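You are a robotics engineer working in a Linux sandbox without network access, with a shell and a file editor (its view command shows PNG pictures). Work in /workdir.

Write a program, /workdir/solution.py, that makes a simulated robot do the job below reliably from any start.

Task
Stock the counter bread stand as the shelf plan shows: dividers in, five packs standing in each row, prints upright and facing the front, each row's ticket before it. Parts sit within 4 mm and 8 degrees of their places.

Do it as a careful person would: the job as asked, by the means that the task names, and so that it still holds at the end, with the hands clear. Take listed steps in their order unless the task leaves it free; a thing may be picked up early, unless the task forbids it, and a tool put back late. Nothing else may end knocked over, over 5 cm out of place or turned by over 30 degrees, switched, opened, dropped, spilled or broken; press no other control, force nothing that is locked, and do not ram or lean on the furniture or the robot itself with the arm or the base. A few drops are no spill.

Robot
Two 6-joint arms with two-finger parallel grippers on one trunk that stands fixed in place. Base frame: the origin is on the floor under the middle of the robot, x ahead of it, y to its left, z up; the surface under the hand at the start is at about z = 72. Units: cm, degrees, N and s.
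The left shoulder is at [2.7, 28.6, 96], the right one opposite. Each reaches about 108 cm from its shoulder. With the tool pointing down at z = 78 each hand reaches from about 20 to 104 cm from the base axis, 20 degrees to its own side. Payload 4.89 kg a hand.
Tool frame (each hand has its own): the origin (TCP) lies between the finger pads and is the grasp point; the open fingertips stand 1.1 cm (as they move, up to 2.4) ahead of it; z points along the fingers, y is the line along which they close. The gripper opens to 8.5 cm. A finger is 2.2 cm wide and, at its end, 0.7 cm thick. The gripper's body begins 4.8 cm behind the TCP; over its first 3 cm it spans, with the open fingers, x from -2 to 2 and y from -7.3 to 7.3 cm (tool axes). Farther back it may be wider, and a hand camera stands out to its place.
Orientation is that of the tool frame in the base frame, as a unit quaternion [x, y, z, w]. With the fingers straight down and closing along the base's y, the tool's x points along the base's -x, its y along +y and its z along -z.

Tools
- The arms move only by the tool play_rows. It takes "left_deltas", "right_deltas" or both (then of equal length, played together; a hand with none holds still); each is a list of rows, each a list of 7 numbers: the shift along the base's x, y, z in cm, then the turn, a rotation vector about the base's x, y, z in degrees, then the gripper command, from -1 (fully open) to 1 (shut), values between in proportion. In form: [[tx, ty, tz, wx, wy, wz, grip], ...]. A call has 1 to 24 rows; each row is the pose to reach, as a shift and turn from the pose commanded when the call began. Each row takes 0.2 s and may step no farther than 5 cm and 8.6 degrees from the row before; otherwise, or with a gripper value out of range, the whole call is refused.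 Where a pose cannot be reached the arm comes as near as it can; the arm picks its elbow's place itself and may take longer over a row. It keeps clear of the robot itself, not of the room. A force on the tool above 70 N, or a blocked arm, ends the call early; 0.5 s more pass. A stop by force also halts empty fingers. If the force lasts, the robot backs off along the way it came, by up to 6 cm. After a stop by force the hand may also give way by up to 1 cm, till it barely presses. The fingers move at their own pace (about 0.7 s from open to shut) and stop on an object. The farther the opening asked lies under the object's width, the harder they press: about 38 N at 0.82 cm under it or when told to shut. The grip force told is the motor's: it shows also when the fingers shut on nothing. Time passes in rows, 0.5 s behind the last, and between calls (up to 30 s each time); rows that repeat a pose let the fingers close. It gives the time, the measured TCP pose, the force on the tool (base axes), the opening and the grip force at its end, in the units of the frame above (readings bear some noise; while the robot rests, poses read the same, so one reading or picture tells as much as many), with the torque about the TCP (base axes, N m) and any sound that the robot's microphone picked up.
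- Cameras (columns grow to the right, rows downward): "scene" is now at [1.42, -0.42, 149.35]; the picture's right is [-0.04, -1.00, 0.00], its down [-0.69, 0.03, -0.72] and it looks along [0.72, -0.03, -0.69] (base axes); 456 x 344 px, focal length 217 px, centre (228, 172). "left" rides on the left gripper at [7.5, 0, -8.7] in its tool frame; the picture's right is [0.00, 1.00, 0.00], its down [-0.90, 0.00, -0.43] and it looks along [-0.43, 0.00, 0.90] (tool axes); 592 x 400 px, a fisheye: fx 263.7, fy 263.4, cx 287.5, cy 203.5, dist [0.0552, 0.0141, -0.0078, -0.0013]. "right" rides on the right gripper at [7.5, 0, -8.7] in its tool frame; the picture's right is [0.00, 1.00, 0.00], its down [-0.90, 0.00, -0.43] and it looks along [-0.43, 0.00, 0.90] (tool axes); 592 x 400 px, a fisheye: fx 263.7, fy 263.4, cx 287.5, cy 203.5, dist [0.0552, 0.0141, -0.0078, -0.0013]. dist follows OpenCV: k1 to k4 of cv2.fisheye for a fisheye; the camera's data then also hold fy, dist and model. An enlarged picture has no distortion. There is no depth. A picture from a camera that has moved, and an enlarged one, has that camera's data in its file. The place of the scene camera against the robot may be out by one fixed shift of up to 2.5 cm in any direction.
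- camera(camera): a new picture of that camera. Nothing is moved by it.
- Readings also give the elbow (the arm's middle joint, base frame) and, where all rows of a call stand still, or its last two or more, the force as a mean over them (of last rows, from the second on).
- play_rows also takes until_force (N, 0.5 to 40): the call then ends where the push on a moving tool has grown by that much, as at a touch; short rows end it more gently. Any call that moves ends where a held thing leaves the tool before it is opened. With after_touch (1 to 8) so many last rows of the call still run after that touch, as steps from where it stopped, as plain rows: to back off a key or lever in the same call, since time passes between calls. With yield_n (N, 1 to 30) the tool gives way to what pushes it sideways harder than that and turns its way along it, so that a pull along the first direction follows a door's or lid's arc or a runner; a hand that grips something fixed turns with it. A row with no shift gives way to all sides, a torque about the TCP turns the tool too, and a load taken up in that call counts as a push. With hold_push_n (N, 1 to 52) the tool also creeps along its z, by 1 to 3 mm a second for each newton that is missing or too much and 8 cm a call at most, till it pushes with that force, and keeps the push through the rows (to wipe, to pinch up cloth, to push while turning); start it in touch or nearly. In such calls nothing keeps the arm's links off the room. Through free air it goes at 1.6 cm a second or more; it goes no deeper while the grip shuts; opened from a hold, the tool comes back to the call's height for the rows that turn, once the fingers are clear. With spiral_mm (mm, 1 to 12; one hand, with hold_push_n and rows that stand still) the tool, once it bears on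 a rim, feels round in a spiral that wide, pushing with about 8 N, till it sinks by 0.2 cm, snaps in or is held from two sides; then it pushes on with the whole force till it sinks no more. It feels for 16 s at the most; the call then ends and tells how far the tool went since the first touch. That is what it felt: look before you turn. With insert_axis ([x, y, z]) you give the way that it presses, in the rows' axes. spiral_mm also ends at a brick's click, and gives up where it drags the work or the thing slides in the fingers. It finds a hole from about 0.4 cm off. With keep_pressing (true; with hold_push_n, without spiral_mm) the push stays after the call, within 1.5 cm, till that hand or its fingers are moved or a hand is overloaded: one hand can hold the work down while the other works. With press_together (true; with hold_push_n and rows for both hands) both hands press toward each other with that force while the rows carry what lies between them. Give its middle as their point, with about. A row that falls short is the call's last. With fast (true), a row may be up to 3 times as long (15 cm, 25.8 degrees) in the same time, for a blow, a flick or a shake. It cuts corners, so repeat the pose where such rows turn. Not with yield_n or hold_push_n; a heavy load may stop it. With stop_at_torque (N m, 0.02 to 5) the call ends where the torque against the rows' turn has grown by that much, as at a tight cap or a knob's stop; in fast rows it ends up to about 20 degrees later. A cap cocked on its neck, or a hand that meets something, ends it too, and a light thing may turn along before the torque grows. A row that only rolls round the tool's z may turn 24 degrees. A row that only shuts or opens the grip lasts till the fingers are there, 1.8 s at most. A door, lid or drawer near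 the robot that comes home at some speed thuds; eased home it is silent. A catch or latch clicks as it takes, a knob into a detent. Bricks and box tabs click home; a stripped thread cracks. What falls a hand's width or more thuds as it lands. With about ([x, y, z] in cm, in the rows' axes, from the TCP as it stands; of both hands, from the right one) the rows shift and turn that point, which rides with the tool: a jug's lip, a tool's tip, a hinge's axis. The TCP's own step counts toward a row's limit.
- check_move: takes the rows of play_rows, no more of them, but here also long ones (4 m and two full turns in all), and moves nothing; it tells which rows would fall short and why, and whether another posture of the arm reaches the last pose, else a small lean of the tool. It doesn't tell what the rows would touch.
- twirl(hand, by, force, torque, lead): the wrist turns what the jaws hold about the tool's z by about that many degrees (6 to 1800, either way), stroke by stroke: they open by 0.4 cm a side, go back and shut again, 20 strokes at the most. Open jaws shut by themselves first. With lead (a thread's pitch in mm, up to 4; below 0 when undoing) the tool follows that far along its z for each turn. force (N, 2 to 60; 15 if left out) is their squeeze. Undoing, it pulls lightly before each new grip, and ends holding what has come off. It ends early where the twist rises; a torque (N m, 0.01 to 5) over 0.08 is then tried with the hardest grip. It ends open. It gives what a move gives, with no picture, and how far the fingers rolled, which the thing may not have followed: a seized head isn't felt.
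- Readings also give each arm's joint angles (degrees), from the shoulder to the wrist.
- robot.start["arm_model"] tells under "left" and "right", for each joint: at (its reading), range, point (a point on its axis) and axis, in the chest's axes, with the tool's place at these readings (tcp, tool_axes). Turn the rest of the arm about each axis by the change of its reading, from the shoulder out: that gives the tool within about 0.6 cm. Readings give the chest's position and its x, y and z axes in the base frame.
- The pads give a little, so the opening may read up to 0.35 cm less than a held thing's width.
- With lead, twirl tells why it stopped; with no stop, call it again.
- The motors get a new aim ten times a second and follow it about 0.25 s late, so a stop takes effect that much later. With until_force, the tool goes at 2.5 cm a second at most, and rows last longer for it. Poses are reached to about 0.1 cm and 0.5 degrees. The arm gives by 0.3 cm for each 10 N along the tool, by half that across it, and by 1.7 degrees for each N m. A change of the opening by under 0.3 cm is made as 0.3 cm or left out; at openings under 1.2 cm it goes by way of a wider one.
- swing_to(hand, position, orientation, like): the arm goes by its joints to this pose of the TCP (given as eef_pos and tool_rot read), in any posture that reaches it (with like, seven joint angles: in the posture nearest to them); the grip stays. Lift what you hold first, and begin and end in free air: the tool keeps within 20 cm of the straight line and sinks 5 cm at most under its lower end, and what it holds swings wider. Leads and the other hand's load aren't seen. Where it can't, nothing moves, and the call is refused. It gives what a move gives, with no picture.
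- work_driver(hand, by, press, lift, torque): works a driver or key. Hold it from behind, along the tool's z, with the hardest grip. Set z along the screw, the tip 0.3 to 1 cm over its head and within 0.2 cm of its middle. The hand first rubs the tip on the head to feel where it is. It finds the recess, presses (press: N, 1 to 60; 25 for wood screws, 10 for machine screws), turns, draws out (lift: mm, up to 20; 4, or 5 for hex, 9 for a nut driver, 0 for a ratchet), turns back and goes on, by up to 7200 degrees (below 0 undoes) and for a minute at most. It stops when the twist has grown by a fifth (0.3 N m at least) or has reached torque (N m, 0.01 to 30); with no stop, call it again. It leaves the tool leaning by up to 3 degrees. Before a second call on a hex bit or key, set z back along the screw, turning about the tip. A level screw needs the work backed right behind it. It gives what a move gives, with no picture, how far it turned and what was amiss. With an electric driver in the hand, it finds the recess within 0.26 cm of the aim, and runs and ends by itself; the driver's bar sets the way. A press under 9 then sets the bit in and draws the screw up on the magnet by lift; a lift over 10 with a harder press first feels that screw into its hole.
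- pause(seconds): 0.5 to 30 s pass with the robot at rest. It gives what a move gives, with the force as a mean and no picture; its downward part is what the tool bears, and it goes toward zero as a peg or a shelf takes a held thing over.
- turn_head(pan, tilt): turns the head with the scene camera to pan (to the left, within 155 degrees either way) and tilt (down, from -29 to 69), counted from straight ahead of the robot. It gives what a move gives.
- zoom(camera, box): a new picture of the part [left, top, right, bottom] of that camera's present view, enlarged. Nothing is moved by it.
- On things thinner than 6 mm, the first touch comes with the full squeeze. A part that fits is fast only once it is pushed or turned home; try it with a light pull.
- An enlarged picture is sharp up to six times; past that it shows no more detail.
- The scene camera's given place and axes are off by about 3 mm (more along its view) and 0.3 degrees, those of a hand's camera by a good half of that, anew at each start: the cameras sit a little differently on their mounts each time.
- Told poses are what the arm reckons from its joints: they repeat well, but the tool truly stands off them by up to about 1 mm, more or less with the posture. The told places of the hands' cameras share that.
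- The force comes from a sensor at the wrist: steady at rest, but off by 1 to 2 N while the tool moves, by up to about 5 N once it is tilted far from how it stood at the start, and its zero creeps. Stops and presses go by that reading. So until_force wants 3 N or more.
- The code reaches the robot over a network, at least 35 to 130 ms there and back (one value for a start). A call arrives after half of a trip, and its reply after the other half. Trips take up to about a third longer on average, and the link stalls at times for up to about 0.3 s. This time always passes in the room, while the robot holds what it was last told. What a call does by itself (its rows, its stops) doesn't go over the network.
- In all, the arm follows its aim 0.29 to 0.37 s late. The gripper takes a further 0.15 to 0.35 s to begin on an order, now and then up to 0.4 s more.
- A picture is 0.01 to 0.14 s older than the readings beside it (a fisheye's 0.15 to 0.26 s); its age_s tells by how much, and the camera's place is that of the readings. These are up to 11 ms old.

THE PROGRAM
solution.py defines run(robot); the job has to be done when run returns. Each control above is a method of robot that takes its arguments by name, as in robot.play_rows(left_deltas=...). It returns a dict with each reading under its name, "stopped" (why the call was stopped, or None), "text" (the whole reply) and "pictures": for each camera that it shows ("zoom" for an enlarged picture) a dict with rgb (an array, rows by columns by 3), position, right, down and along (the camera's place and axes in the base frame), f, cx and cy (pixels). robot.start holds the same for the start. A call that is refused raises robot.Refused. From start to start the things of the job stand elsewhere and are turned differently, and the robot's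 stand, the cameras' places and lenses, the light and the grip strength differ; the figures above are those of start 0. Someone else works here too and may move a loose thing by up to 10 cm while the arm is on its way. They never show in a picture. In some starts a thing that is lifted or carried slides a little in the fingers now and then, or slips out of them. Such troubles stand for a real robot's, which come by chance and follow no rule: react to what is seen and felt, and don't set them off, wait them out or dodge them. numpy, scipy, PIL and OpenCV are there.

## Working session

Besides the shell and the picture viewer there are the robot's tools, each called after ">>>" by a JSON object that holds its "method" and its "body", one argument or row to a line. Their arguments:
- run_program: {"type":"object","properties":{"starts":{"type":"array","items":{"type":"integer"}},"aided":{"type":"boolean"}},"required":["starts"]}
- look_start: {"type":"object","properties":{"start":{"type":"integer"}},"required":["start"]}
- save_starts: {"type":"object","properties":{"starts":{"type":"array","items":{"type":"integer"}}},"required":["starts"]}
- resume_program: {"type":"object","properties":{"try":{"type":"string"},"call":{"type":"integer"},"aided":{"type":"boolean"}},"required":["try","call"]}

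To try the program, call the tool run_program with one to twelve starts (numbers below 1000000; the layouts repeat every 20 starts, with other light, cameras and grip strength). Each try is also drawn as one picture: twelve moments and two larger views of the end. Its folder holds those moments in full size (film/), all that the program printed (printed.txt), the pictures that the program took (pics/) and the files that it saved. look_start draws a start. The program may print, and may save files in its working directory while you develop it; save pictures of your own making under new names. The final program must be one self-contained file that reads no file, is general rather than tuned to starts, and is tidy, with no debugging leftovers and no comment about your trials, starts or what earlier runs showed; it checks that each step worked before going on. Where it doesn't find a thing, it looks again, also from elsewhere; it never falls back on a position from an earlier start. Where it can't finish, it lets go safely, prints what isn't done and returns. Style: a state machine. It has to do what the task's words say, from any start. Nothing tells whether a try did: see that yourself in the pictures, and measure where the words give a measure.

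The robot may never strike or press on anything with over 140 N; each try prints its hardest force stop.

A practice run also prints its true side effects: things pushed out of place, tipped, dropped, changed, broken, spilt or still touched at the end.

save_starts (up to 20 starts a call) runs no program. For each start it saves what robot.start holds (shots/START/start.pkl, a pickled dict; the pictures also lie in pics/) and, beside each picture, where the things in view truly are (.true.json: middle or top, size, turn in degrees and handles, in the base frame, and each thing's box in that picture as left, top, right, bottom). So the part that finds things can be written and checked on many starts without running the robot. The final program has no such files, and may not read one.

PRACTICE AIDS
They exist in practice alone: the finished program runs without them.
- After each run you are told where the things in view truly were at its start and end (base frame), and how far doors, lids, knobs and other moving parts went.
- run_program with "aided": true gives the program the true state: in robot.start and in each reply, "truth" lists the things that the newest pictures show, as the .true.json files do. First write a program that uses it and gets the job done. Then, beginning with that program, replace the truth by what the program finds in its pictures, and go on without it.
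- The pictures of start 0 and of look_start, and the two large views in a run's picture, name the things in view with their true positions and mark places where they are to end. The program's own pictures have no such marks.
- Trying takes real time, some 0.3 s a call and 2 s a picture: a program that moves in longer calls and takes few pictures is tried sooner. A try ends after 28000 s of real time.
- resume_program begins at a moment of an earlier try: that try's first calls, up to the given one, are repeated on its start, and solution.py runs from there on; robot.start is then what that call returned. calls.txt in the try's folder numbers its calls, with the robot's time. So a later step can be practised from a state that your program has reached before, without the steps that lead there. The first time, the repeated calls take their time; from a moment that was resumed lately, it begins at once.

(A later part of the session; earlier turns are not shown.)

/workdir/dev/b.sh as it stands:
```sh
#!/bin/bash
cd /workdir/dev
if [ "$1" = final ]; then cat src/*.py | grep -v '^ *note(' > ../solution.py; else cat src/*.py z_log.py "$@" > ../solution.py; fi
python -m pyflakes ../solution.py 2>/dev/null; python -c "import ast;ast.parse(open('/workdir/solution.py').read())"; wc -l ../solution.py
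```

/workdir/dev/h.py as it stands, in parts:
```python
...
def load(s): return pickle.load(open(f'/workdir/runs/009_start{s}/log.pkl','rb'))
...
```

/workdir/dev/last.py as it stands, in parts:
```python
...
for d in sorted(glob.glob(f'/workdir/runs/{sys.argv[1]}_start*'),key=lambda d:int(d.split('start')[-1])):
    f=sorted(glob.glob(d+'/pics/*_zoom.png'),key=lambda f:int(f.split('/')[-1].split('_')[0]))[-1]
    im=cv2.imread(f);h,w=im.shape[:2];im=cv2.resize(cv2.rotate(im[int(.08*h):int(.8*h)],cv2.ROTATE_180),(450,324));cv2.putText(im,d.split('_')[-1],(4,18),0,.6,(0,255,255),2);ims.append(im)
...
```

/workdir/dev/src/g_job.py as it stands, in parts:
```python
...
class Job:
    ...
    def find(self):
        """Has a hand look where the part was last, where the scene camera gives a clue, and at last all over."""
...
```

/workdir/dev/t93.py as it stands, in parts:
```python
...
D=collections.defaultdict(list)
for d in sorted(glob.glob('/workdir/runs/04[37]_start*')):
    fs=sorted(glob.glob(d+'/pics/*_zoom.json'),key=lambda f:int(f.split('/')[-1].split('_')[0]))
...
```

View /tmp/m.png

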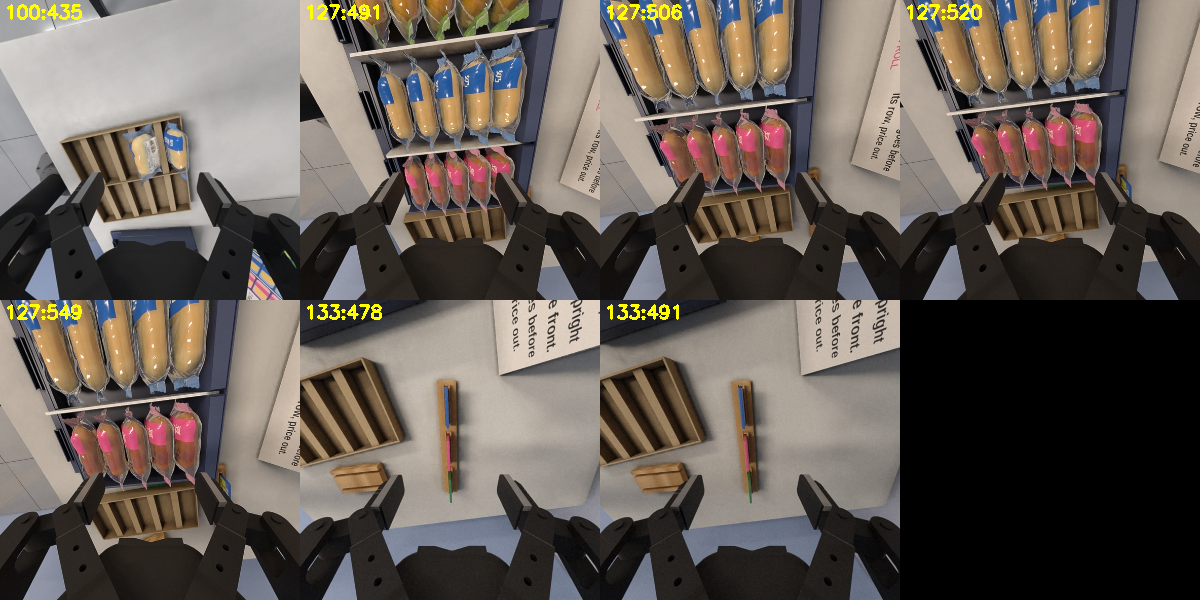

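```bash
cd /workdir/dev; for f in x2 x3 x4 x5 x7 x8 x9 x10; do echo "== $f"; cat $f.py; done; cat z_log.py | head -120
```

```text
== x2
SEED=1
WHEN=lambda r:[2+int(r.integers(5)),7,12+int(r.integers(5)),17,18]
def _lost(self):
    self.held=None;spot=np.append(self.hand.pose[:2,3],75)
    for yaw in (0,-100,100):
        for v in self.views_of([spot],28,25,yaw): pass
    self.look_over_counter()
    _w('   FELL',spot,*[(t['centre'],t['yaw'],t['tilt'],t['foot_top_z']) for P,t in _truth(_N[self.part.name]) if not(abs(t['centre'][2]-75.7)<.15 and 70<t['tilt']<80) and not any_inside(P[:3,3],self.counter.part_boxes())])
    return self.give_up
Job.lost=_lost
== x3
def _tu(self):
    self.todo=self.todo[12:];return self.choose
Job.true_up=_tu
def _grasp(self):
    hand,grip=self.hand,self.leg.grip
    tool=self.part.as_gripped(self.loose[self.part][0])@grip.pose
    hand.go(shift(z=4.5)@tool,1.5);hand.go(tool,0.5,until_force=6)
    def rd():
        return '%.2f/%.1f'%(hand.opening,hand.squeeze)
    def g(a):
        t=self.link.readings['time_s'];s=hand.grip(a);return rd()+'(%.1fs%s)'%(self.link.readings['time_s']-t,'!' if s else '')
    def tr():
        t=sorted(_truth(_N[self.part.name]),key=lambda t:apart(t[0],hand.pose)[0])[0][1];return t
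    _w('X',tr())
    for rep in range(2):
      for a in (3.42,3.38,3.35,3.33,3.31,3.29,3.26,3.22,3.18,3.1):
        o=[]
        for start in (5.3,3.88,3.88):
            hand.grip(start);o.append(g(a))
            self.link.call('pause',seconds=1.0);o.append(rd())
            hand.play([hand.pose]*2);o.append(rd()+' |')
        _w('X',a,*o)
    for a in (3.0,2.9,2.7,0):
        hand.grip(4);o=[g(a)];r=self.link.call('pause',seconds=3.0);o.append(rd());hand.grip(4);o.append(g(3.36));_w('X',a,*o)
    _w('X',tr(),r['text'][-300:])
    hand.grip(5.3);hand.go(shift(z=8)@tool,2);self.look(CLOSE)
Job.grasp=_grasp
== x4
def _tu(self):
    self.todo=self.todo[12:];return self.choose
Job.true_up=_tu
def _grasp(self):
    hand,grip=self.hand,self.leg.grip
    tool=self.part.as_gripped(self.loose[self.part][0])@grip.pose
    hand.go(shift(z=4.5)@tool,1.5);hand.go(tool,0.5,until_force=6)
    def rd():
        return '%.2f/%.1f'%(hand.opening,hand.squeeze)
    def g(a):
        t=self.link.readings['time_s'];s=hand.grip(a);return rd()+'(%.1fs%s)'%(self.link.readings['time_s']-t,'!' if s else '')
    def tr():
        t=sorted(_truth(_N[self.part.name]),key=lambda t:apart(t[0],hand.pose)[0])[0][1];return t
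    _w('X',tr())
    r=self.link.call('camera',camera='scene');_w('X',list(r))
    for a in (3.36,3.36,3.36,3.36,3.36,3.36):
        hand.grip(4.6);t=self.link.readings['time_s'];r=self.link.call('play_rows',left_deltas=[[0,0,.3,0,0,0,1-2*a/8.5]]);o=[]
        for k in range(4): o.append('%.1f:'%(self.link.readings['time_s']-t)+rd());self.link.call('pause',seconds=.5)
        _w('X',a,*o,r['text'][:r['text'].find('time_s')][:150]);hand.go(tool)
    for a in (3.32,3.27,3.22,3.17,3.12,3.05):
        o=[]
        for k in range(24):
            hand.grip(5.3 if k%2 else 3.88);o.append(g(a))
        _w('X',a,'F %.1f'%np.median([float(x.split('/')[1].split('(')[0]) for x in o]),*[x for x in o if '!' in x or float(x.split('(')[1][:3])>1.75 or not 3.3<float(x[:4])<3.5 or float(x.split('/')[1].split('(')[0])>9])
    hand.grip(5.3);hand.go(shift(z=8)@tool,2);self.look(CLOSE)
Job.grasp=_grasp
== x5
SEED=1
WHEN=lambda r:[15,16,17,18,19]
_tasks=Counter.tasks
Counter.tasks=lambda s:_tasks(s)[17:]+_tasks(s)[:2]
Job.true_up=lambda s:s.choose
def _lost(self):
    self.held=None;spot=np.append(self.hand.pose[:2,3],75)
    for yaw in (0,-100,100):
        for v in self.views_of([spot],28,25,yaw): pass
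    _w('   FELL',spot,*[(t['centre'],t['yaw'],t['tilt'],t['foot_top_z']) for P,t in _truth(_N[self.part.name])])
    self.loose[self.part]=[];self.todo.pop(0);self.visits.clear()
    return self.choose
Job.lost=_lost
Job.inspect=lambda s:None
== x7

_tasks=Counter.tasks
Counter.tasks=lambda s:_tasks(s)[:2]
Job.inspect=lambda s:None
_call=Link.call
def _lcall(s,c,**k):
    r=_call(s,c,**k)
    if _J[0].state in('enter','perch','feel_wall','feel_sides','insert','back_out','release'):
        S=_truth('stand');S=shift(*S[0][0][:3,3])@turn(z=heading(_J[0].counter.stand)) if S else _J[0].counter.stand
        H=inverse(S)@_J[0].hand.pose@inverse(_J[0].held if _J[0].held is not None else np.eye(4))
        _w('   T',_near(),'hand',H[:3,3],round(heading(H),1),_J[0].hand.force@S[:3,:3],np.array(_J[0].hand.reading('ft_torque'))@S[:3,:3])
    return r
Link.call=_lcall
== x8
SEED=5
WHEN=lambda r:[18,19]
AT=lambda r,L:r.uniform(8,L*.95) if r.random()<.6 else r.uniform(8,18)
_tasks=Counter.tasks
Counter.tasks=lambda s:_tasks(s)[:2]
_cr=Job.crowd_round
def _crowd(s,pose,views):
    t=s.todo;s.todo=t+_tasks(s.counter)[2:]
    try: return _cr(s,pose,views)
    finally: s.todo=t
Job.crowd_round=_crowd
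Job.VISITS=8
== x9

# inject a displaced divider grip
_sz=Job.seize;_seen=set()
def _seize(s,leg,pose):
    k=len(s.counter.placed)
    if isinstance(s.part,Divider) and k not in _seen:
        _seen.add(k);r=np.random.default_rng(int(abs(pose[0,3])*1000))
        d=[r.uniform(-1.5,1.5),0,r.uniform(0,1.9),0,r.choice([-1,1,1])*r.uniform(6,24),0]
        _w('   INJ',untwist(inverse(twist(d))));pose=pose@twist(d)
    return _sz(s,leg,pose)
Job.seize=_seize
== x10
def run(robot):
    s=robot.start
    print(s['text'][:900])
    for t in s.get('truth') or []:
        if 'ticket' in t['name']: print(t)
    for side in('left','right'):
        if s[side+'_opening']<7:
            r=robot.zoom(camera=side,box=[188,150,388,350])
            for t in r.get('truth') or []:
                if 'soft roll ticket' in t['name']: print(t)


# ======== DEV LOGGER
import pickle,time,traceback
_EV=[];_OUT=[None];_J=[None];_TR=[None]
np.set_printoptions(suppress=True,precision=2,linewidth=200)
_N={'divider':'divider','green pack':'soft roll pack','blue pack':'milk roll pack','pink pack':'bean roll pack','green ticket':'soft roll ticket','blue ticket':'milk roll ticket','pink ticket':'bean roll ticket'}
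def _truth(name):
    o=[]
    for t in _TR[0] or []:
        if name in t['name']:
            P=shift(*t['centre'])@turn(z=t['yaw']+90)
            if 'stand' in t['name']: P[2,3]=72
            o.append((P,t))
    return o
def _w(*a):
    if _OUT[0] is None: _OUT[0]=open('res.txt','w')
    print(*[round(float(x),2) if isinstance(x,(float,np.floating)) else x for x in a],file=_OUT[0],flush=True)
def note(tag,*a):
    _EV.append(('note',tag,a))
    if tag=='stand':
        T=_truth('stand');P=a[1];_w('   stand',a[0],untwist(inverse(T[0][0])@P)[[0,1,2,5]] if T else (P[:3,3],round(heading(P),1)))
    elif tag=='part':
        P=a[2];T=sorted(_truth(_N[a[0]]),key=lambda t:apart(t[0],P)[0]);S=_J[0].counter.stand;r=untwist(inverse(levelled(P))@P)[3:5]
        e=''
        if T and apart(T[0][0],P)[0]<3: e='err %s dyaw %.1f truetilt %s'%(levelled(P)[:3,:3].T@(P-T[0][0])[:3,3],(heading(P)-heading(T[0][0])+90)%180-90,T[0][1]['tilt'])
        _w('   part',a[0],float(a[1]),'at',(inverse(S)@P)[:3,3],'roll,lean',r.round(1),'yaw %.1f'%heading(inverse(S)@P),e)
    elif tag=='shown': _w('  ',tag,*a[:2])
    elif tag in('in','sag'): _w('  ',tag,*a,_near())
    else: _w('  ',tag,*a)
def _near():
    J=_J[0];T=sorted(_truth(_N[J.part.name]),key=lambda t:apart(t[0],J.hand.pose)[0]);S=_truth('stand')
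    if not T or not S: return ''
    S=shift(*S[0][0][:3,3])@turn(z=heading(J.counter.stand));P,t=T[0]
    return 'TRUE %s y%d t%d h%s'%((inverse(S)@P)[:3,3],heading(inverse(S)@P),t['tilt'],t['foot_top_z'])
class _Proxy:
    def __init__(s,r): s.r=r;s.start=r.start;s.Refused=r.Refused;s.n=0;_TR[0]=r.start.get('truth')
    def __getattr__(s,name):
        def f(**k):
            r=getattr(s.r,name)(**k);s.n+=1
            if r.get('truth'): _TR[0]=r['truth']
            _EV.append(('call',s.n,name,{a:b for a,b in r.items() if a not in('pictures','text')},[a for a in k]))
            if r.get('stopped'): _w('   STOP call',s.n,r['stopped'][:60],*[(r[h+'_eef_pos'],r[h+'_wrist_force']) for h in('left','right') if h+'_deltas' in k],_near() if 'left the tool' in r['stopped'] else '')
            if 'thud' in r['text']: _w('   THUD call',s.n)
            return r
        return f
_vi=View.__init__
def _view(s,picture,white,correction,screens=()):
    _vi(s,picture,white,correction,screens)
    if not np.isscalar(white):
        _EV.append(('view',dict(picture,rgb=cv2.imencode('.jpg',picture['rgb'][:,:,::-1],[1,96,cv2.IMWRITE_JPEG_SAMPLING_FACTOR,cv2.IMWRITE_JPEG_SAMPLING_FACTOR_444])[1]),white,correction,list(screens),_TR[0],_J[0].hand.pose,_J[0].counter.stand,_J[0].state))
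        _w('   view',sum(e[0]=='view' for e in _EV)-1)
def run(robot):
    View.__init__=_view
    p=_Proxy(robot);job=_J[0]=Job(p);t0=time.time();job.state=''
    import inspect
    src=inspect.getsource(Job) if False else None
    names=[n for n in vars(Job) if not n.startswith('_')];names=names[names.index('prepare'):]
    def wrap(n,f):
        def g(*a):
            job.state=n
            _w(n,job.part.name if job.todo else '',len(job.counter.placed),'call',p.n,'t',job.link.readings.get('time_s'),*a);_EV.append(('state',n));return f(*a)
        g.__name__=n;return g
    for n in names: setattr(job,n,wrap(n,getattr(job,n)))
    try: job.run()
    except Exception: _w(traceback.format_exc());print('CRASH')
    finally:
        try:
            if job.counter.stand is not None:
                v=job.scene.look(apply(job.counter.stand,[(x,y,z) for x in(-15,14) for y in(-20,20) for z in(0,10)]))
                cv2.imwrite('end.png',np.clip(v.colour[:,:,::-1]*200,0,255).astype(np.uint8))
                if _TR[0]:
                    S=_truth('stand')[0][0]
                    for n in _N.values(): _w('END',n,*['(%.1f %.1f %.1f y%d t%d)'%(*(inverse(S)@P)[:3,3],heading(inverse(S)@P),t['tilt']) for P,t in _truth(n)])
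        except Exception: _w(traceback.format_exc())
        _w('real',time.time()-t0);pickle.dump(_EV,open('log.pkl','wb'))
```

```bash
cd /workdir/dev; cat src/d_hand.py
```

```text
# ---------------------------------------------------------------- arms and hands

FULL_OPENING = 8.5
SOFT_SQUEEZE = 5.3
GIVE = 0.09    # how far a held divider yields sideways to each newton
FINGERS_DOWN = frame([-1, 0, 0], [0, 0, -1])
CAMERA_ON_TOOL = frame([0, 1, 0], [-0.43, 0, 0.903], [7.5, 0, -8.7])
TRAVEL_Z = TABLE_Z + 18.0


def tip_reach(opening):
    """How far the fingertips stand ahead of the TCP."""
    return float(np.interp(opening, [0, 2, 3.5, 5, 6.5, 8.5], [2.38, 2.36, 2.25, 2.03, 1.72, 1.1]))


def gripper_boxes(tool, opening):
    """Boxes (pose, low, high) round the fingers, their links and the palm."""
    tip, half = tip_reach(opening), opening / 2
    finger = [((-1.2, half - 0.1, tip - 4.0), (1.2, half + 1.4, tip + 0.1)),
              ((-1.6, half + 0.1, tip - 6.0), (1.6, half + 3.3, tip - 3.9)),
              ((-2.0, min(half, 0.6 + half / 2), -8.5), (2.0, 6.8, tip - 5.3))]
    return ([(tool @ turn(z=angle), low, high) for angle in (0, 180) for low, high in finger]
            + [(tool, (-3.2, -4.0, -14.0), (3.2, 4.0, -6.0))])


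def hand_boxes(tool, opening):
    """The gripper's boxes, and one round its camera."""
    return [*gripper_boxes(tool, opening), (tool, (3.2, -2.4, -12.2), (10.4, 2.4, -7.8))]


def gripper_corners(opening):
    """Outer points of the knuckles, the camera, the box opposite it and the wrist, in the tool's axes."""
    spans = [((-1.5, 1.5), opening / 2 + 3.2, (tip_reach(opening) - 4.35,)), ((-2.0, 2.0), 6.75, (-7.3,)),
             ((6.4, 9.9), 1.9, (-8.3, -11.6)), ((-5.4,), 1.7, (-8.4, -12.2)), ((-4.0, 4.0), 4.0, (-14, -20, -28))]
    return np.array([(x, y, z) for xs, half, zs in spans for x in xs for y in (-half, half) for z in zs])


def filled(pose, low, high):
    """Points all through a box, some half a centimetre apart."""
    steps = [np.linspace(start + 0.1, end - 0.1, int(2 * (end - start)) + 1) for start, end in zip(low, high)]
    return apply(pose, np.stack(np.meshgrid(*steps), axis=-1).reshape(-1, 3))


def count_inside(points, boxes):
    count = 0
    for pose, low, high in boxes:
        local = (points - pose[:3, 3]) @ pose[:3, :3]
        count += np.all((local > low) & (local < high), axis=-1).sum()
    return count


class Arm:
    """Closed-form kinematics of one arm in its elbow-up posture; the left mirrors the right."""

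    def __init__(self, model, chest):
        points, axes = np.array(model["point"]), np.array(model["axis"])
        self.mirror = np.array([1.0, np.sign(axes[0][2]), 1.0])
        self.base = points[0] + chest
        self.upper = np.linalg.norm(np.cross(points[3] - points[1], axes[1]))
        self.fore = np.linalg.norm(np.cross(points[4] - points[3], axes[1]))
        self.offset = abs((points[5] - points[0]) @ axes[1])
        self.wrist = abs((points[6] - points[5]) @ axes[5])
        self.tool = abs((model["tcp"] - points[5]) @ axes[6])

    def solve(self, tool):
        """Angles that fix the tool's orientation (pan, pitch, swing, roll), and the reach to spare."""
        x_axis, z_axis = tool[:3, 0] * self.mirror, tool[:3, 2] * self.mirror
        wrist = (tool[:3, 3] - self.base) * self.mirror - self.tool * z_axis
        radius = np.sqrt(max(wrist[0] ** 2 + wrist[1] ** 2 - self.offset ** 2, 1.0))
        pan = np.arctan2(wrist[1], wrist[0]) - np.arctan2(self.offset, radius)
        back = turn(z=-np.degrees(pan))[:3, :3]
        x_axis, z_axis = back @ x_axis, back @ z_axis
        pitch = np.arctan2(-z_axis[0], -z_axis[2])
        link = np.array([np.cos(pitch), 0, -np.sin(pitch)])
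        roll = np.arctan2(z_axis @ np.cross(x_axis, link), -link @ x_axis)
        stretch = np.hypot(radius - self.wrist * link[0], wrist[2] - self.wrist * link[2])
        angles = np.degrees([pan, pitch, np.arccos(np.clip(z_axis[1], -1, 1)), roll])
        return angles, min(self.upper + self.fore - stretch, stretch - 22.0)

    def spare(self, *tools):
        """How much farther than these poses the arm could reach; below 0 if it can't take them without unwinding."""
        angles, left_over = zip(*map(self.solve, tools))
        within = np.all(np.abs(np.subtract(angles, (0, 0, 90, 0))) < (75, 180, 70, 170))
        return min(left_over) if within and np.ptp(angles, axis=0).max() < 180 else -1.0

    def orientation(self, angles):
        pan, pitch, swing, roll = angles
        axes = (turn(z=pan) @ turn(y=pitch) @ turn(x=-swing) @ turn(y=roll))[:3, :3]
        return frame(-axes[:, 0] * self.mirror, axes[:, 1] * self.mirror)


class Link:
    """The robot, with its newest readings kept at hand."""

    def __init__(self, robot):
        self.robot = robot
        self.readings = dict(robot.start)

    def call(self, control, **arguments):
        reply = getattr(self.robot, control)(**arguments)
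        self.readings.update(reply)
        return reply


class Hand:
    """One arm with its gripper. Moves return why they were stopped, or None."""

    def __init__(self, link, side):
        self.link, self.side = link, side
        self.arm = Arm(link.readings["arm_model"][side], np.array(link.readings["chest position"]))
        self.asked, self.trims = self.opening, collections.defaultdict(float)
        self.rest = shift(38, 1.24 * self.arm.base[1], TABLE_Z + 32) @ FINGERS_DOWN
        self.tall_things = []

    def reading(self, name):
        return self.link.readings[f"{self.side}_{name}"]

    @property
    def pose(self):
        pose = shift(*self.reading("eef_pos"))
        pose[:3, :3] = Rotation.from_quat(self.reading("tool_rot")).as_matrix()
        return pose

    @property
    def opening(self):
        return self.reading("opening")

    @property
    def squeeze(self):
        return self.reading("grasp_force")

    @property
    def force(self):
        return np.array(self.reading("wrist_force"))

    def play(self, poses, opening=None, **options):
        """Plays one row for each pose, in as few calls as it takes."""
        if opening is not None:
            self.asked = opening
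        grip = float(np.clip(1 - 2 * self.asked / FULL_OPENING, -1, 1))
        origin = self.pose
        for first in range(0, len(poses), 24):
            batch = poses[first:first + 24]
            rows = [[*(pose[:3, 3] - origin[:3, 3]).tolist(), *untwist(pose @ inverse(origin))[3:].tolist(), grip]
                    for pose in batch]
            reply = self.link.call("play_rows", **{f"{self.side}_deltas": rows}, **options)
            stopped = reply["stopped"] or next((name for name in reply if "out of reach" in name), None)
            if stopped:
                return stopped
            origin = batch[-1]
        return None

    def line(self, start, end, step):
        """Poses on a straight line, with the wrist turning the way that its joints allow."""
        first, last = self.arm.solve(start)[0], self.arm.solve(end)[0]
        distance, angle = apart(start, end)
        count = int(max(1, np.ceil(distance / step), np.ceil(angle / 8)))
        while True:
            poses = [shift(*(start[:3, 3] + share * (end[:3, 3] - start[:3, 3])))
                     @ self.arm.orientation(first + share * (last - first))
                     for share in np.linspace(0, 1, count + 1)]
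            if all(apart(a, b)[1] < 8.3 for a, b in zip(poses, poses[1:])):
                return poses[1:]
            count += 1 + count // 8

    def follow(self, legs, opening=None, **options):
        """Goes through the legs, each a goal pose and the length of a row on the way there."""
        poses, start = [], self.pose
        for end, step in legs:
            poses += self.line(start, end, step)
            start = end
        return self.play(poses + poses[-1:] * 2, opening, **options)

    def go(self, goal, step=3.0, opening=None, **options):
        return self.follow([(goal, step)], opening, **options)

    def feel(self, goal, step):
        """Goes gently toward the goal till it gets no farther, as one stop may be noise. Gives the way that is left."""
        left = np.inf
        while self.go(goal, step, until_force=3):
            before, left = left, apart(self.pose, goal)[0]
            if left > before - 0.06:
                return left
        return 0.0

    def passes(self, tool):
        """Whether the hand, with a part in it, keeps off the tall things."""
        load = [(x, y, 6.5) for x in (-6, 6) for y in (-3, 3)]
        return not count_inside(apply(tool, [*gripper_corners(FULL_OPENING), *load]), self.tall_things)

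    def lifted(self, pose, height):
        """The pose at that height at least, or at the usual one where the arm doesn't reach so far."""
        high, usual = (shift(z=max(z - pose[2, 3], 0)) @ pose for z in (height, TRAVEL_Z))
        return high if self.arm.spare(high) > 0.4 else usual

    def travel(self, goal, opening=None, height=TRAVEL_Z):
        """Goes up, across and down, over the low things and round the tall ones."""
        ends = [self.lifted(pose, height) for pose in (self.pose, goal)]
        way = ends
        for back in (8, 16):
            if not all(self.passes(pose) for a, b in zip(way, way[1:]) for pose in self.line(a, b, 2.0)[1:-2]):
                way = [ends[0], *(shift(x=-back) @ end for end in ends if end[0, 3] > 80), ends[1]]
        stopped = self.follow([(way[0], 2.5), *((pose, 4.5) for pose in way[1:]), (goal, 2.5)], opening)
        if not stopped and not near(self.pose, goal, 0.5, 1.5):
            stopped = self.go(goal)
        return stopped

    def grip(self, opening):
        return self.play([self.pose], opening)

    def close(self, grip):
        """Shuts on a hard part. A soft one is pinched, and the squeeze that this gives trims the next pinch."""
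        trim = self.trims[grip.width]
        for _ in range(6 if grip.soft else 0):
            stopped = self.grip(grip.ask + trim)
            if not stopped and self.opening < grip.width + 0.15 and self.squeeze < 12:
                trim += (self.squeeze - SOFT_SQUEEZE) / 45
                if abs(self.squeeze - SOFT_SQUEEZE) < 1.6:
                    self.trims[grip.width] = max(trim, -0.2)
                    return
            self.grip(grip.width + 0.4)
        self.grip(grip.ask + trim)

    def holds(self, grip):
        """Whether the fingers have stopped on one part, not on none or on two."""
        least, most = self.asked + 0.15 * (not grip.soft), grip.width + min(0.6 * grip.width, 0.5)
        return least < self.opening < most and self.squeeze > 0.7

    def park(self):
        if apart(self.pose, self.rest)[0] > 2:
            return self.travel(self.rest)
        return None

    def viewpoint(self, target, distance, glance, yaw):
        """A pose from which the camera sees the target that far off the vertical, or as near to it as it can."""
        outward = unit((target - self.arm.base) * [1, 1, 0])
        for slant in range(max(glance - 38, 0), 61, 5):
            tool = twist([0, 0, 0, *(slant * np.cross(outward, UP))]) @ turn(z=yaw) @ FINGERS_DOWN
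            sight = apply(tool @ CAMERA_ON_TOOL @ turn(x=25 - min(glance, 38)), [0, 0, distance])
            tool = shift(*(target - sight)) @ tool
            if self.arm.spare(tool) > 1 and tool[2, 3] > TABLE_Z + 14 and self.passes(tool):
                return tool
        return None
```

```bash
cd /workdir/runs; ls 047_start127 047_start133; sed -n 438,449p 047_start127/calls.txt | cut -c1-260; echo; sed -n 466,480p 047_start133/calls.txt | cut -c1-260; grep -l "left the tool" */res.txt | wc -l;  grep -h -B12 "left the tool" 0[23]*/res.txt | grep -E "^(carry|take_over|enter|insert|perch|feel_wall|show|back_out)|left the tool" | cut -c1-220 | tail -70
```

```text
047_start127:
calls.txt
film
film.png
pics
printed.txt
solution.py

047_start133:
calls.txt
film
film.png
pics
printed.txt
solution.py
438 978.3 s zoom
439 982.5 s play_rows
440 982.5 s zoom
441 992.1 s play_rows
442 993.9 s play_rows
443 995.8 s play_rows
444 1001.4 s play_rows
445 1006.9 s play_rows
446 1009.6 s play_rows
447 1014.2 s play_rows
448 1016.5 s play_rows
449 1019.3 s play_rows

466 1059.8 s play_rows
467 1061.6 s play_rows
468 1065.5 s play_rows
469 1065.6 s zoom
470 1068.2 s play_rows
471 1073.3 s play_rows
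472 1074.6 s play_rows
473 1078.0 s play_rows
474 1082.3 s play_rows
475 1082.4 s zoom
476 1087.0 s play_rows
477 1087.0 s zoom
478 1091.6 s play_rows
479 1091.6 s zoom
480 1093.4 s play_rows
70
carry green ticket 17 call 437 t 959.3
enter green ticket 17 call 440 t 965.3
   STOP call 441 stopped in row 11 (right hand): the held thing left the tool ([65.14, 12.36, 83.55], [-0.4, -0.6, 0.2]) 
   STOP call 377 stopped in row 1 (left hand): the held thing left the tool;  ([63.07, 43.08, 77.87], [-0.3, 0.8, 1.2]) 
   STOP call 289 stopped in row 1 (right hand): the held thing left the tool; ([67.21, -0.67, 76.4], [-0.5, 0.9, -1.8]) 
   STOP call 538 stopped in row 1 (left hand): the held thing left the tool;  ([80.64, 42.73, 77.88], [0.5, -0.7, -0.3]) 
   STOP call 540 stopped in row 1 (left hand): the held thing left the tool;  ([80.64, 42.72, 77.91], [0.7, -0.8, -0.3]) 
   STOP call 121 stopped in row 1 (right hand): the held thing left the tool; ([63.63, -28.96, 77.72], [0.0, -0.1, 0.8]) 
   STOP call 99 stopped in row 1 (right hand): the held thing left the tool; ([56.62, -45.47, 77.78], [0.4, -0.3, 0.8]) 
carry green pack 2 call 101 t 223.5
   STOP call 103 stopped in row 6 (right hand): the held thing left the tool; ([59.18, -42.0, 90.05], [-0.4, -0.2, 0.2]) 
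   STOP call 142 stopped in row 1 (right hand): the held thing left the tool; ([61.69, -45.32, 77.9], [0.7, 0.2, 1.4]) 
   STOP call 146 stopped in row 1 (right hand): the held thing left the tool; ([61.71, -45.31, 77.94], [0.7, -0.2, 1.2]) 
   STOP call 244 stopped in row 1 (right hand): the held thing left the tool; ([62.34, 14.24, 77.87], [0.8, 0.1, 1.0]) 
   STOP call 246 stopped in row 1 (right hand): the held thing left the tool; ([62.34, 14.23, 77.89], [0.3, 0.1, 1.3]) 
   STOP call 250 stopped in row 1 (right hand): the held thing left the tool; ([62.34, 14.22, 77.93], [0.0, -0.3, 2.0]) 
   STOP call 278 stopped in row 1 (right hand): the held thing left the tool; ([66.98, 16.24, 77.95], [0.4, 0.6, 1.7]) 
   STOP call 301 stopped in row 1 (right hand): the held thing left the tool; ([71.68, 18.27, 77.85], [0.0, 0.6, 0.9]) 
   STOP call 325 stopped in row 1 (left hand): the held thing left the tool;  ([76.11, 20.98, 78.08], [-0.6, 0.4, -0.3]) 
   STOP call 329 stopped in row 1 (left hand): the held thing left the tool;  ([76.11, 20.98, 78.09], [-0.3, 0.6, -0.2]) 
   STOP call 399 stopped in row 1 (left hand): the held thing left the tool;  ([61.79, 27.68, 77.71], [-0.2, 0.6, 0.1]) 
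carry divider 0 call 65 t 128.1
enter divider 0 call 68 t 132.0
perch divider 0 call 69 t 134.4
back_out divider 0 call 72 t 141.0
   STOP call 73 stopped in row 9 (right hand): the held thing left the tool; ([73.49, -4.8, 89.65], [0.5, 0.3, -0.8]) 
carry divider 0 call 92 t 175.1
   STOP call 94 stopped in row 18 (right hand): the held thing left the tool ([74.12, -10.95, 88.07], [0.0, 0.3, 0.1]) 
   STOP call 323 stopped in row 1 (left hand): the held thing left the tool;  ([63.35, 38.05, 77.79], [0.3, -0.2, 0.7]) 
   STOP call 344 stopped in row 1 (left hand): the held thing left the tool;  ([67.37, 33.39, 77.76], [0.1, 0.8, 1.4]) 
   STOP call 441 stopped in row 1 (left hand): the held thing left the tool;  ([68.8, 30.11, 77.71], [-1.0, 0.0, -0.7]) 
   STOP call 443 stopped in row 1 (left hand): the held thing left the tool;  ([68.81, 30.1, 77.67], [-0.5, 1.2, -0.4]) 
   STOP call 320 stopped in row 1 (left hand): the held thing left the tool;  ([63.89, 42.05, 77.75], [-0.2, 0.4, 0.2]) 
   STOP call 318 stopped in row 1 (left hand): the held thing left the tool;  ([60.01, 47.21, 77.75], [-0.3, -0.5, -0.3]) 
   STOP call 451 stopped in row 1 (left hand): the held thing left the tool;  ([77.13, 43.16, 77.71], [-0.3, 0.0, 0.5]) 
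carry pink ticket 19 call 730 t 1870.9
   STOP call 732 stopped in row 4 (right hand): the held thing left the tool; ([101.5, -29.98, 89.41], [0.8, 0.1, -0.7]) 
   STOP call 109 stopped in row 1 (right hand): the held thing left the tool; ([88.67, -48.88, 74.43], [0.5, -0.5, 1.3]) TRUE [  6.53 -37.46   0.1 ] y166 t90 h[72.0, 72.3]
carry divider 0 call 94 t 233.6
   STOP call 95 stopped in row 5 (right hand): the held thing left the tool; ([55.14, -30.35, 76.99], [-0.3, 0.0, -0.1]) TRUE [ -5.51 -22.26   0.1 ] y-88 t90 h[72.0, 72.3]
carry divider 1 call 190 t 513.8
   STOP call 191 stopped in row 3 (left hand): the held thing left the tool;  ([55.09, -30.54, 76.8], [-0.5, -0.2, -1.1]) TRUE [ -5.39 -22.58   0.1 ] y2 t90 h[72.0, 72.3]
carry divider 1 call 215 t 588.1
   STOP call 217 stopped in row 13 (left hand): the held thing left the tool; ([59.33, -21.63, 92.93], [0.5, -0.2, -0.5]) TRUE [-14.34 -22.14   0.1 ] y-93 t90 h[72.0, 72.3]
   STOP call 271 stopped in row 1 (left hand): the held thing left the tool;  ([84.0, 32.27, 77.97], [-0.1, 0.4, 0.9]) 
carry pink pack 11 call 293 t 658.9
   STOP call 294 stopped in row 5 (left hand): the held thing left the tool;  ([86.45, 34.56, 80.97], [-0.2, -0.4, 0.2]) 
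   STOP call 330 stopped in row 1 (left hand): the held thing left the tool;  ([63.43, 43.11, 77.95], [0.0, 0.3, 2.0]) 
   STOP call 334 stopped in row 1 (left hand): the held thing left the tool;  ([63.43, 43.11, 77.99], [-0.2, 0.2, 1.7]) 
   STOP call 260 stopped in row 1 (left hand): the held thing left the tool;  ([81.55, 25.94, 78.04], [1.3, 0.8, -1.7]) 
carry divider 1 call 203 t 388.3
enter divider 1 call 206 t 392.3
perch divider 1 call 207 t 394.6
back_out divider 1 call 210 t 400.5
   STOP call 211 stopped in row 7 (right hand): the held thing left the tool; ([77.72, -11.82, 89.61], [-0.3, -0.1, -0.4]) 
carry pink ticket 19 call 682 t 1525.3
enter pink ticket 19 call 685 t 1531.2
   STOP call 686 stopped in row 11 (right hand): the held thing left the tool ([63.55, -18.15, 80.44], [0.9, 1.9, -0.8]) 
   STOP call 116 stopped in row 1 (right hand): the held thing left the tool; ([66.35, -36.34, 77.88], [-0.1, 0.0, 0.7]) 
   STOP call 141 stopped in row 1 (right hand): the held thing left the tool; ([71.64, -36.05, 77.92], [-0.3, 0.1, 0.8]) 
   STOP call 170 stopped in row 1 (right hand): the held thing left the tool; ([76.76, -35.87, 77.88], [0.2, 0.1, 0.0]) 
   STOP call 198 stopped in row 1 (right hand): the held thing left the tool; ([81.69, -35.83, 77.83], [-0.1, 0.3, 0.2]) 
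   STOP call 231 stopped in row 1 (right hand): the held thing left the tool; ([67.51, 25.69, 77.91], [-0.5, 0.4, 0.6]) 
   STOP call 138 stopped in row 1 (right hand): the held thing left the tool; ([68.41, -29.35, 77.79], [-0.1, -0.2, -0.2]) 
   STOP call 165 stopped in row 1 (right hand): the held thing left the tool; ([73.47, -29.8, 77.81], [-0.3, -0.2, -0.2]) 
   STOP call 169 stopped in row 1 (right hand): the held thing left the tool; ([73.48, -29.8, 77.85], [-0.1, 0.0, -0.2]) 
   STOP call 253 stopped in row 1 (left hand): the held thing left the tool;  ([75.07, 33.39, 77.92], [0.3, -0.1, 0.5]) 
   STOP call 304 stopped in row 1 (left hand): the held thing left the tool;  ([85.01, 31.28, 77.96], [-0.1, -0.9, -0.3]) 
   STOP call 172 stopped in row 1 (right hand): the held thing left the tool; ([77.06, -44.99, 77.96], [1.4, -0.5, 0.9]) 
   STOP call 223 stopped in row 1 (right hand): the held thing left the tool; ([67.0, 16.37, 77.91], [2.1, -0.7, 0.8]) 
```

```bash
cd /workdir/dev; cat > seq.py <<'E'
# seq.py RUN from to [size]: the program's own pictures in that range of numbers
import cv2,numpy as np,glob,sys,json
d='/workdir/runs/'+sys.argv[1];lo,hi=map(int,sys.argv[2:4]);S=int(sys.argv[4]) if len(sys.argv)>4 else 330
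calls=[l.split() for l in open(d+'/calls.txt') if l.split()[-1]=='zoom']
ims=[]
for f,c in zip(sorted(glob.glob(d+'/pics/*_zoom.png'),key=lambda f:int(f.split('/')[-1].split('_')[0])),calls):
    n=int(f.split('/')[-1].split('_')[0])
    if lo<=n<=hi:
        im=cv2.resize(cv2.imread(f),(S,S),interpolation=cv2.INTER_AREA);cv2.putText(im,f'{n} call {c[0]}',(4,18),0,.6,(0,255,255),2);ims.append(im)
        print(n,c[:2],np.round(json.load(open(f.replace('png','json')))['position'],1))
C=1320//S;ims+=[0*ims[0]]*(-len(ims)%C)
cv2.imwrite('/tmp/m.png',np.vstack([np.hstack(ims[i:i+C]) for i in range(0,len(ims),C)]))
E
python seq.py 047_start133 464 510
```

```text
465 ['412', '911.6'] [ 59.3  -5.3 101.5]
468 ['415', '921.6'] [ 67.  -44.8  96.1]
470 ['417', '926.7'] [ 84.7 -37.9  94.3]
478 ['424', '941.9'] [ 86.6 -28.   97. ]
480 ['426', '946.1'] [ 66.3 -45.   96.8]
482 ['428', '950.2'] [ 86.5 -62.1  96.8]
491 ['437', '976.0'] [ 86.3 -27.9  96.9]
493 ['439', '980.2'] [ 66.1 -44.9  96.9]
495 ['441', '984.3'] [ 86.3 -62.   96.9]
505 ['450', '1012.2'] [60.9  7.2 97.8]
```

View /tmp/m.png

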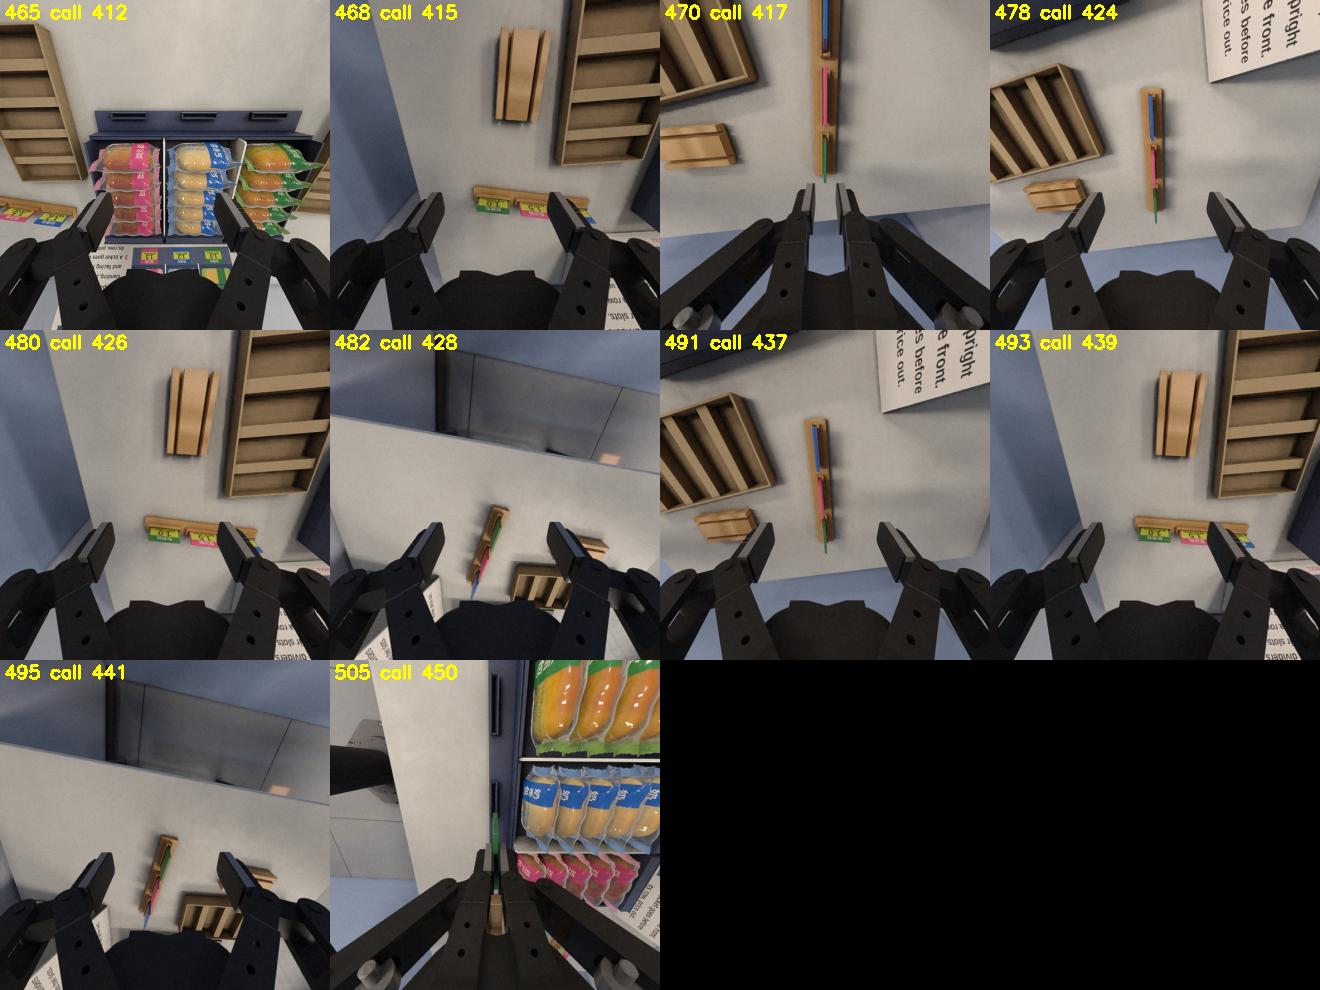

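```bash
cd /workdir/dev; sed -n 415,452p ../runs/047_start133/calls.txt | awk '{printf "%s %s %.1f | ", $1,$4,$2-p; p=$2}'; echo; python seq.py 047_start127 476 508;  sed -n 418,448p ../runs/047_start127/calls.txt | awk '{printf "%s %s %.1f | ", $1,$4,$2-p; p=$2}'; cat > x10.py <<'E'
def run(robot):
    s=robot.start
    print(s['text'][:1000])
    for t in s.get('truth') or []:
        if 'soft roll ticket' in t['name']: print(t)
    for k in range(3):
        r=robot.pause(seconds=0.5);print(r['right_opening'],r['right_grasp_force'],r['right_wrist_force'])
E
./b.sh x10.py
```

```text
415 zoom 921.6 | 416 play_rows 5.0 | 417 zoom 0.1 | 418 play_rows 1.7 | 419 play_rows 5.5 | 420 play_rows 2.5 | 421 play_rows 1.3 | 422 play_rows 1.4 | 423 play_rows 2.7 | 424 zoom 0.1 | 425 play_rows 4.1 | 426 zoom 0.1 | 427 play_rows 4.1 | 428 zoom 0.0 | 429 play_rows 9.0 | 430 play_rows 1.7 | 431 play_rows 1.7 | 432 play_rows 5.5 | 433 play_rows 2.4 | 434 play_rows 1.3 | 435 play_rows 1.5 | 436 play_rows 2.6 | 437 zoom 0.1 | 438 play_rows 4.1 | 439 zoom 0.1 | 440 play_rows 4.0 | 441 zoom 0.1 | 442 play_rows 9.1 | 443 play_rows 1.7 | 444 play_rows 1.7 | 445 play_rows 5.4 | 446 play_rows 2.5 | 447 play_rows 1.3 | 448 play_rows 1.7 | 449 play_rows 4.4 | 450 zoom 0.1 | 451 play_rows 3.8 | 452 play_rows 4.9 | 
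478 ['424', '944.8'] [ 56.1 -14.3 101.3]
480 ['426', '949.9'] [ 71.7 -49.6  96.1]
482 ['428', '954.6'] [ 87.6 -42.4  94.3]
491 ['436', '974.0'] [72.7 -7.5 96.8]
493 ['438', '978.3'] [ 52.4 -24.5  96.9]
495 ['440', '982.5'] [ 72.6 -41.5  96.9]
506 ['450', '1019.3'] [ 76.4 -14.   95.7]
508 ['452', '1024.0'] [ 56.2 -31.   95.7]
418 play_rows 931.8 | 419 zoom 0.2 | 420 play_rows 4.2 | 421 zoom 0.0 | 422 play_rows 4.4 | 423 play_rows 4.1 | 424 zoom 0.1 | 425 play_rows 5.0 | 426 zoom 0.1 | 427 play_rows 4.7 | 428 zoom 0.0 | 429 play_rows 1.9 | 430 play_rows 5.5 | 431 play_rows 2.5 | 432 play_rows 1.4 | 433 play_rows 1.9 | 434 play_rows 3.1 | 435 play_rows 3.1 | 436 zoom 0.0 | 437 play_rows 4.2 | 438 zoom 0.1 | 439 play_rows 4.2 | 440 zoom 0.0 | 441 play_rows 9.6 | 442 play_rows 1.8 | 443 play_rows 1.9 | 444 play_rows 5.6 | 445 play_rows 5.5 | 446 play_rows 2.7 | 447 play_rows 4.6 | 448 play_rows 2.3 | 2084 ../solution.py
```

View /tmp/m.png

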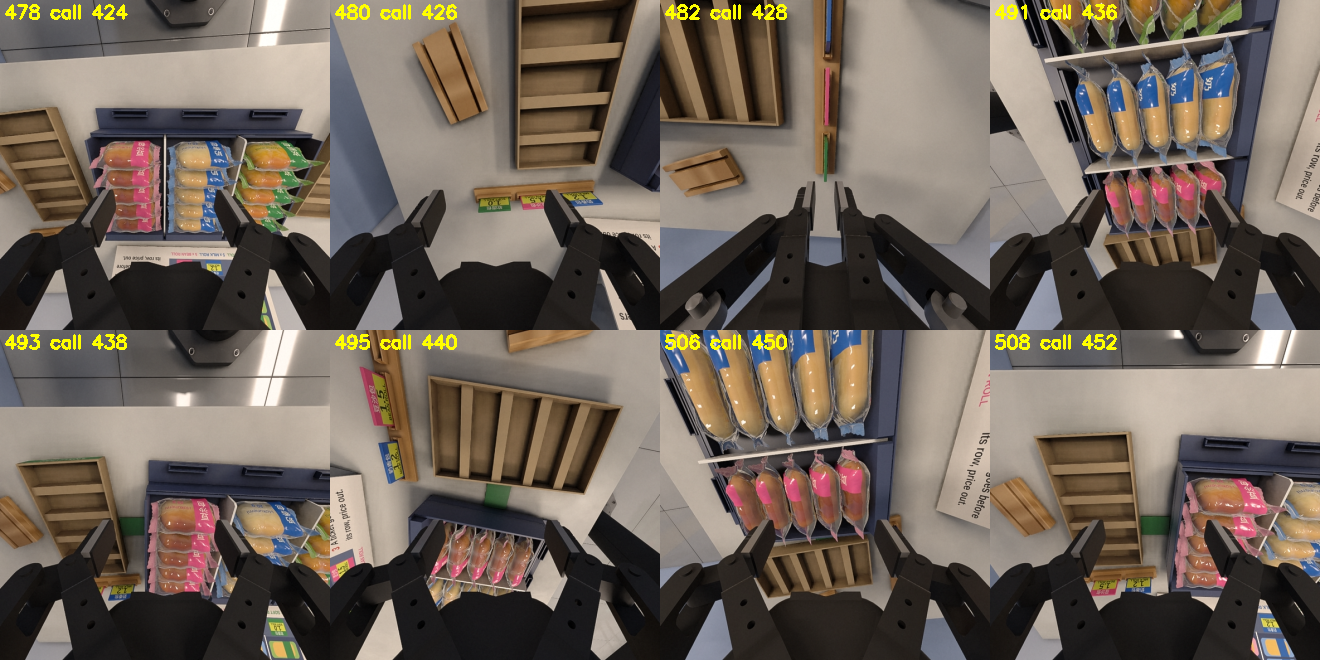

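>>> {"method": "resume_program", "body": {
  "try": "047_start133",
  "call": 420,
  "aided": true
}}

```text
start 133: the program ran to its end; ended at 940 s after 3 calls; force stops 0; side effects: none; picture: runs/051_start133/film.png
truly, at the start (base frame, cm): counter bread stand middle [73.4, 1.9, 76.0], turned -87.0 degrees; row divider middle [64.6, -39.7, 75.3], turned -93.0 degrees; row divider middle [64.4, -43.3, 75.3], turned -93.0 degrees; fresh soft roll pack middle [54.2, -29.6, 75.7], turned -86.0 degrees; fresh soft roll pack middle [59.4, -29.2, 75.7], turned -86.0 degrees; fresh soft roll pack middle [64.6, -28.8, 75.7], turned -86.0 degrees; fresh soft roll pack middle [69.8, -28.4, 75.7], turned -86.0 degrees; fresh soft roll pack middle [74.9, -27.9, 75.7], turned -86.0 degrees; soft roll ticket middle [83.7, -45.1, 75.0], turned -98.0 degrees; fresh milk roll pack middle [61.1, 46.8, 75.7], turned -94.0 degrees; fresh milk roll pack middle [66.3, 46.5, 75.7], turned -94.0 degrees; fresh milk roll pack middle [71.5, 46.2, 75.7], turned -94.0 degrees; fresh milk roll pack middle [76.7, 45.9, 75.7], turned -94.0 degrees; fresh milk roll pack middle [81.8, 45.6, 75.7], turned -94.0 degrees; milk roll ticket middle [85.8, -30.1, 75.0], turned -98.0 degrees; fresh bean roll pack middle [60.4, 34.3, 75.7], turned -94.0 degrees
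truly, at the end (base frame, cm): counter bread stand middle [73.4, 1.9, 76.0], turned -87.0 degrees; row divider middle [74.9, 8.3, 76.9], turned -87.0 degrees; row divider middle [75.6, -4.3, 76.9], turned -86.0 degrees; fresh soft roll pack middle [81.3, 15.1, 77.7], turned -86.0 degrees; fresh soft roll pack middle [77.7, 14.8, 77.7], turned -86.0 degrees; fresh soft roll pack middle [74.1, 14.5, 77.7], turned -86.0 degrees; fresh soft roll pack middle [70.5, 14.3, 77.7], turned -86.0 degrees; fresh soft roll pack middle [66.9, 14.1, 77.7], turned -86.0 degrees; soft roll ticket middle [83.7, -45.1, 75.0], turned -98.0 degrees; fresh milk roll pack middle [82.0, 2.5, 77.7], turned -88.0 degrees; fresh milk roll pack middle [78.3, 2.2, 77.7], turned -85.0 degrees; fresh milk roll pack middle [74.8, 1.8, 77.7], turned -85.0 degrees; fresh milk roll pack middle [71.2, 1.6, 77.7], turned -86.0 degrees; fresh milk roll pack middle [67.6, 1.6, 77.7], turned -85.0 degrees; milk roll ticket middle [85.8, -30.1, 75.0], turned -98.0 degrees; fresh bean roll pack middle [82.8, -10.2, 77.7], turned -87.0 degrees
time_s: 936.4
left_eef_pos: [38.0, 52.07, 103.97]
left_tool_rot: [0.001, 1.0, -0.001, -0.001]
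left_wrist_force: [-1.1, 0.2, 0.4]
left_mean force: [-1.05, 0.36, 0.58]
left_ft_torque: [-0.04, -0.15, -0.01]
left_opening: 8.5
left_grasp_force: 0.0
left_joint angles: [-41.0, -24.8, 0.0, 124.2, 99.1, 90.0, -41.1]
left_elbow: [-7.01, 29.79, 134.6]
right_eef_pos: [83.56, -45.02, 77.68]
right_tool_rot: [0.752, 0.659, 0.003, -0.002]
right_wrist_force: [-0.3, -0.3, -1.3]
right_mean force: [0.14, 0.1, -0.97]
right_ft_torque: [0.07, -0.04, 0.01]
right_opening: 1.83
right_grasp_force: 0.0
right_joint angles: [-12.3, 51.3, 0.0, 70.6, 121.9, 89.6, 85.3]
right_elbow: [38.52, -48.41, 122.62]
right joints allow a turn about the tool's z of: [90.0, -260.0]
chest position: [0.01, -0.01, 96.01]
chest axes: [[1.0, 0.0, 0.0], [0.0, 1.0, 0.0], [0.0, 0.0, 1.0]]
head pan, tilt: [3.4, 47.7]
{'name': 'soft roll ticket', 'centre': [83.7, -45.1, 75.0], 'size': [5.6, 0.4, 4.4], 'yaw': -98.0, 'tilt': 0, 'foot_top_z': [72.8, 77.2]}
1.83 0.0 [-0.1, 0.2, -1.0]
1.83 0.0 [0.1, 0.3, -1.1]
1.83 0.1 [-0.6, 0.0, -1.1]
```

```bash
cd /workdir/dev; cat > x10.py <<'E'
def run(robot):
    def say(r):
        print(r['time_s'],r['stopped'],r['right_eef_pos'],r['right_opening'],r['right_grasp_force'],r['right_wrist_force'],[(t['centre'],t['yaw'],t['tilt']) for t in r.get('truth') or [] if 'soft roll ticket' in t['name']])
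    print(robot.start['text'][:robot.start['text'].find('time_s')]);say(robot.start)
    for k in range(3): say(robot.pause(seconds=0.5))
    say(robot.zoom(camera='right',box=[188,150,388,350]))
E
./b.sh x10.py
```

```text
2083 ../solution.py
```

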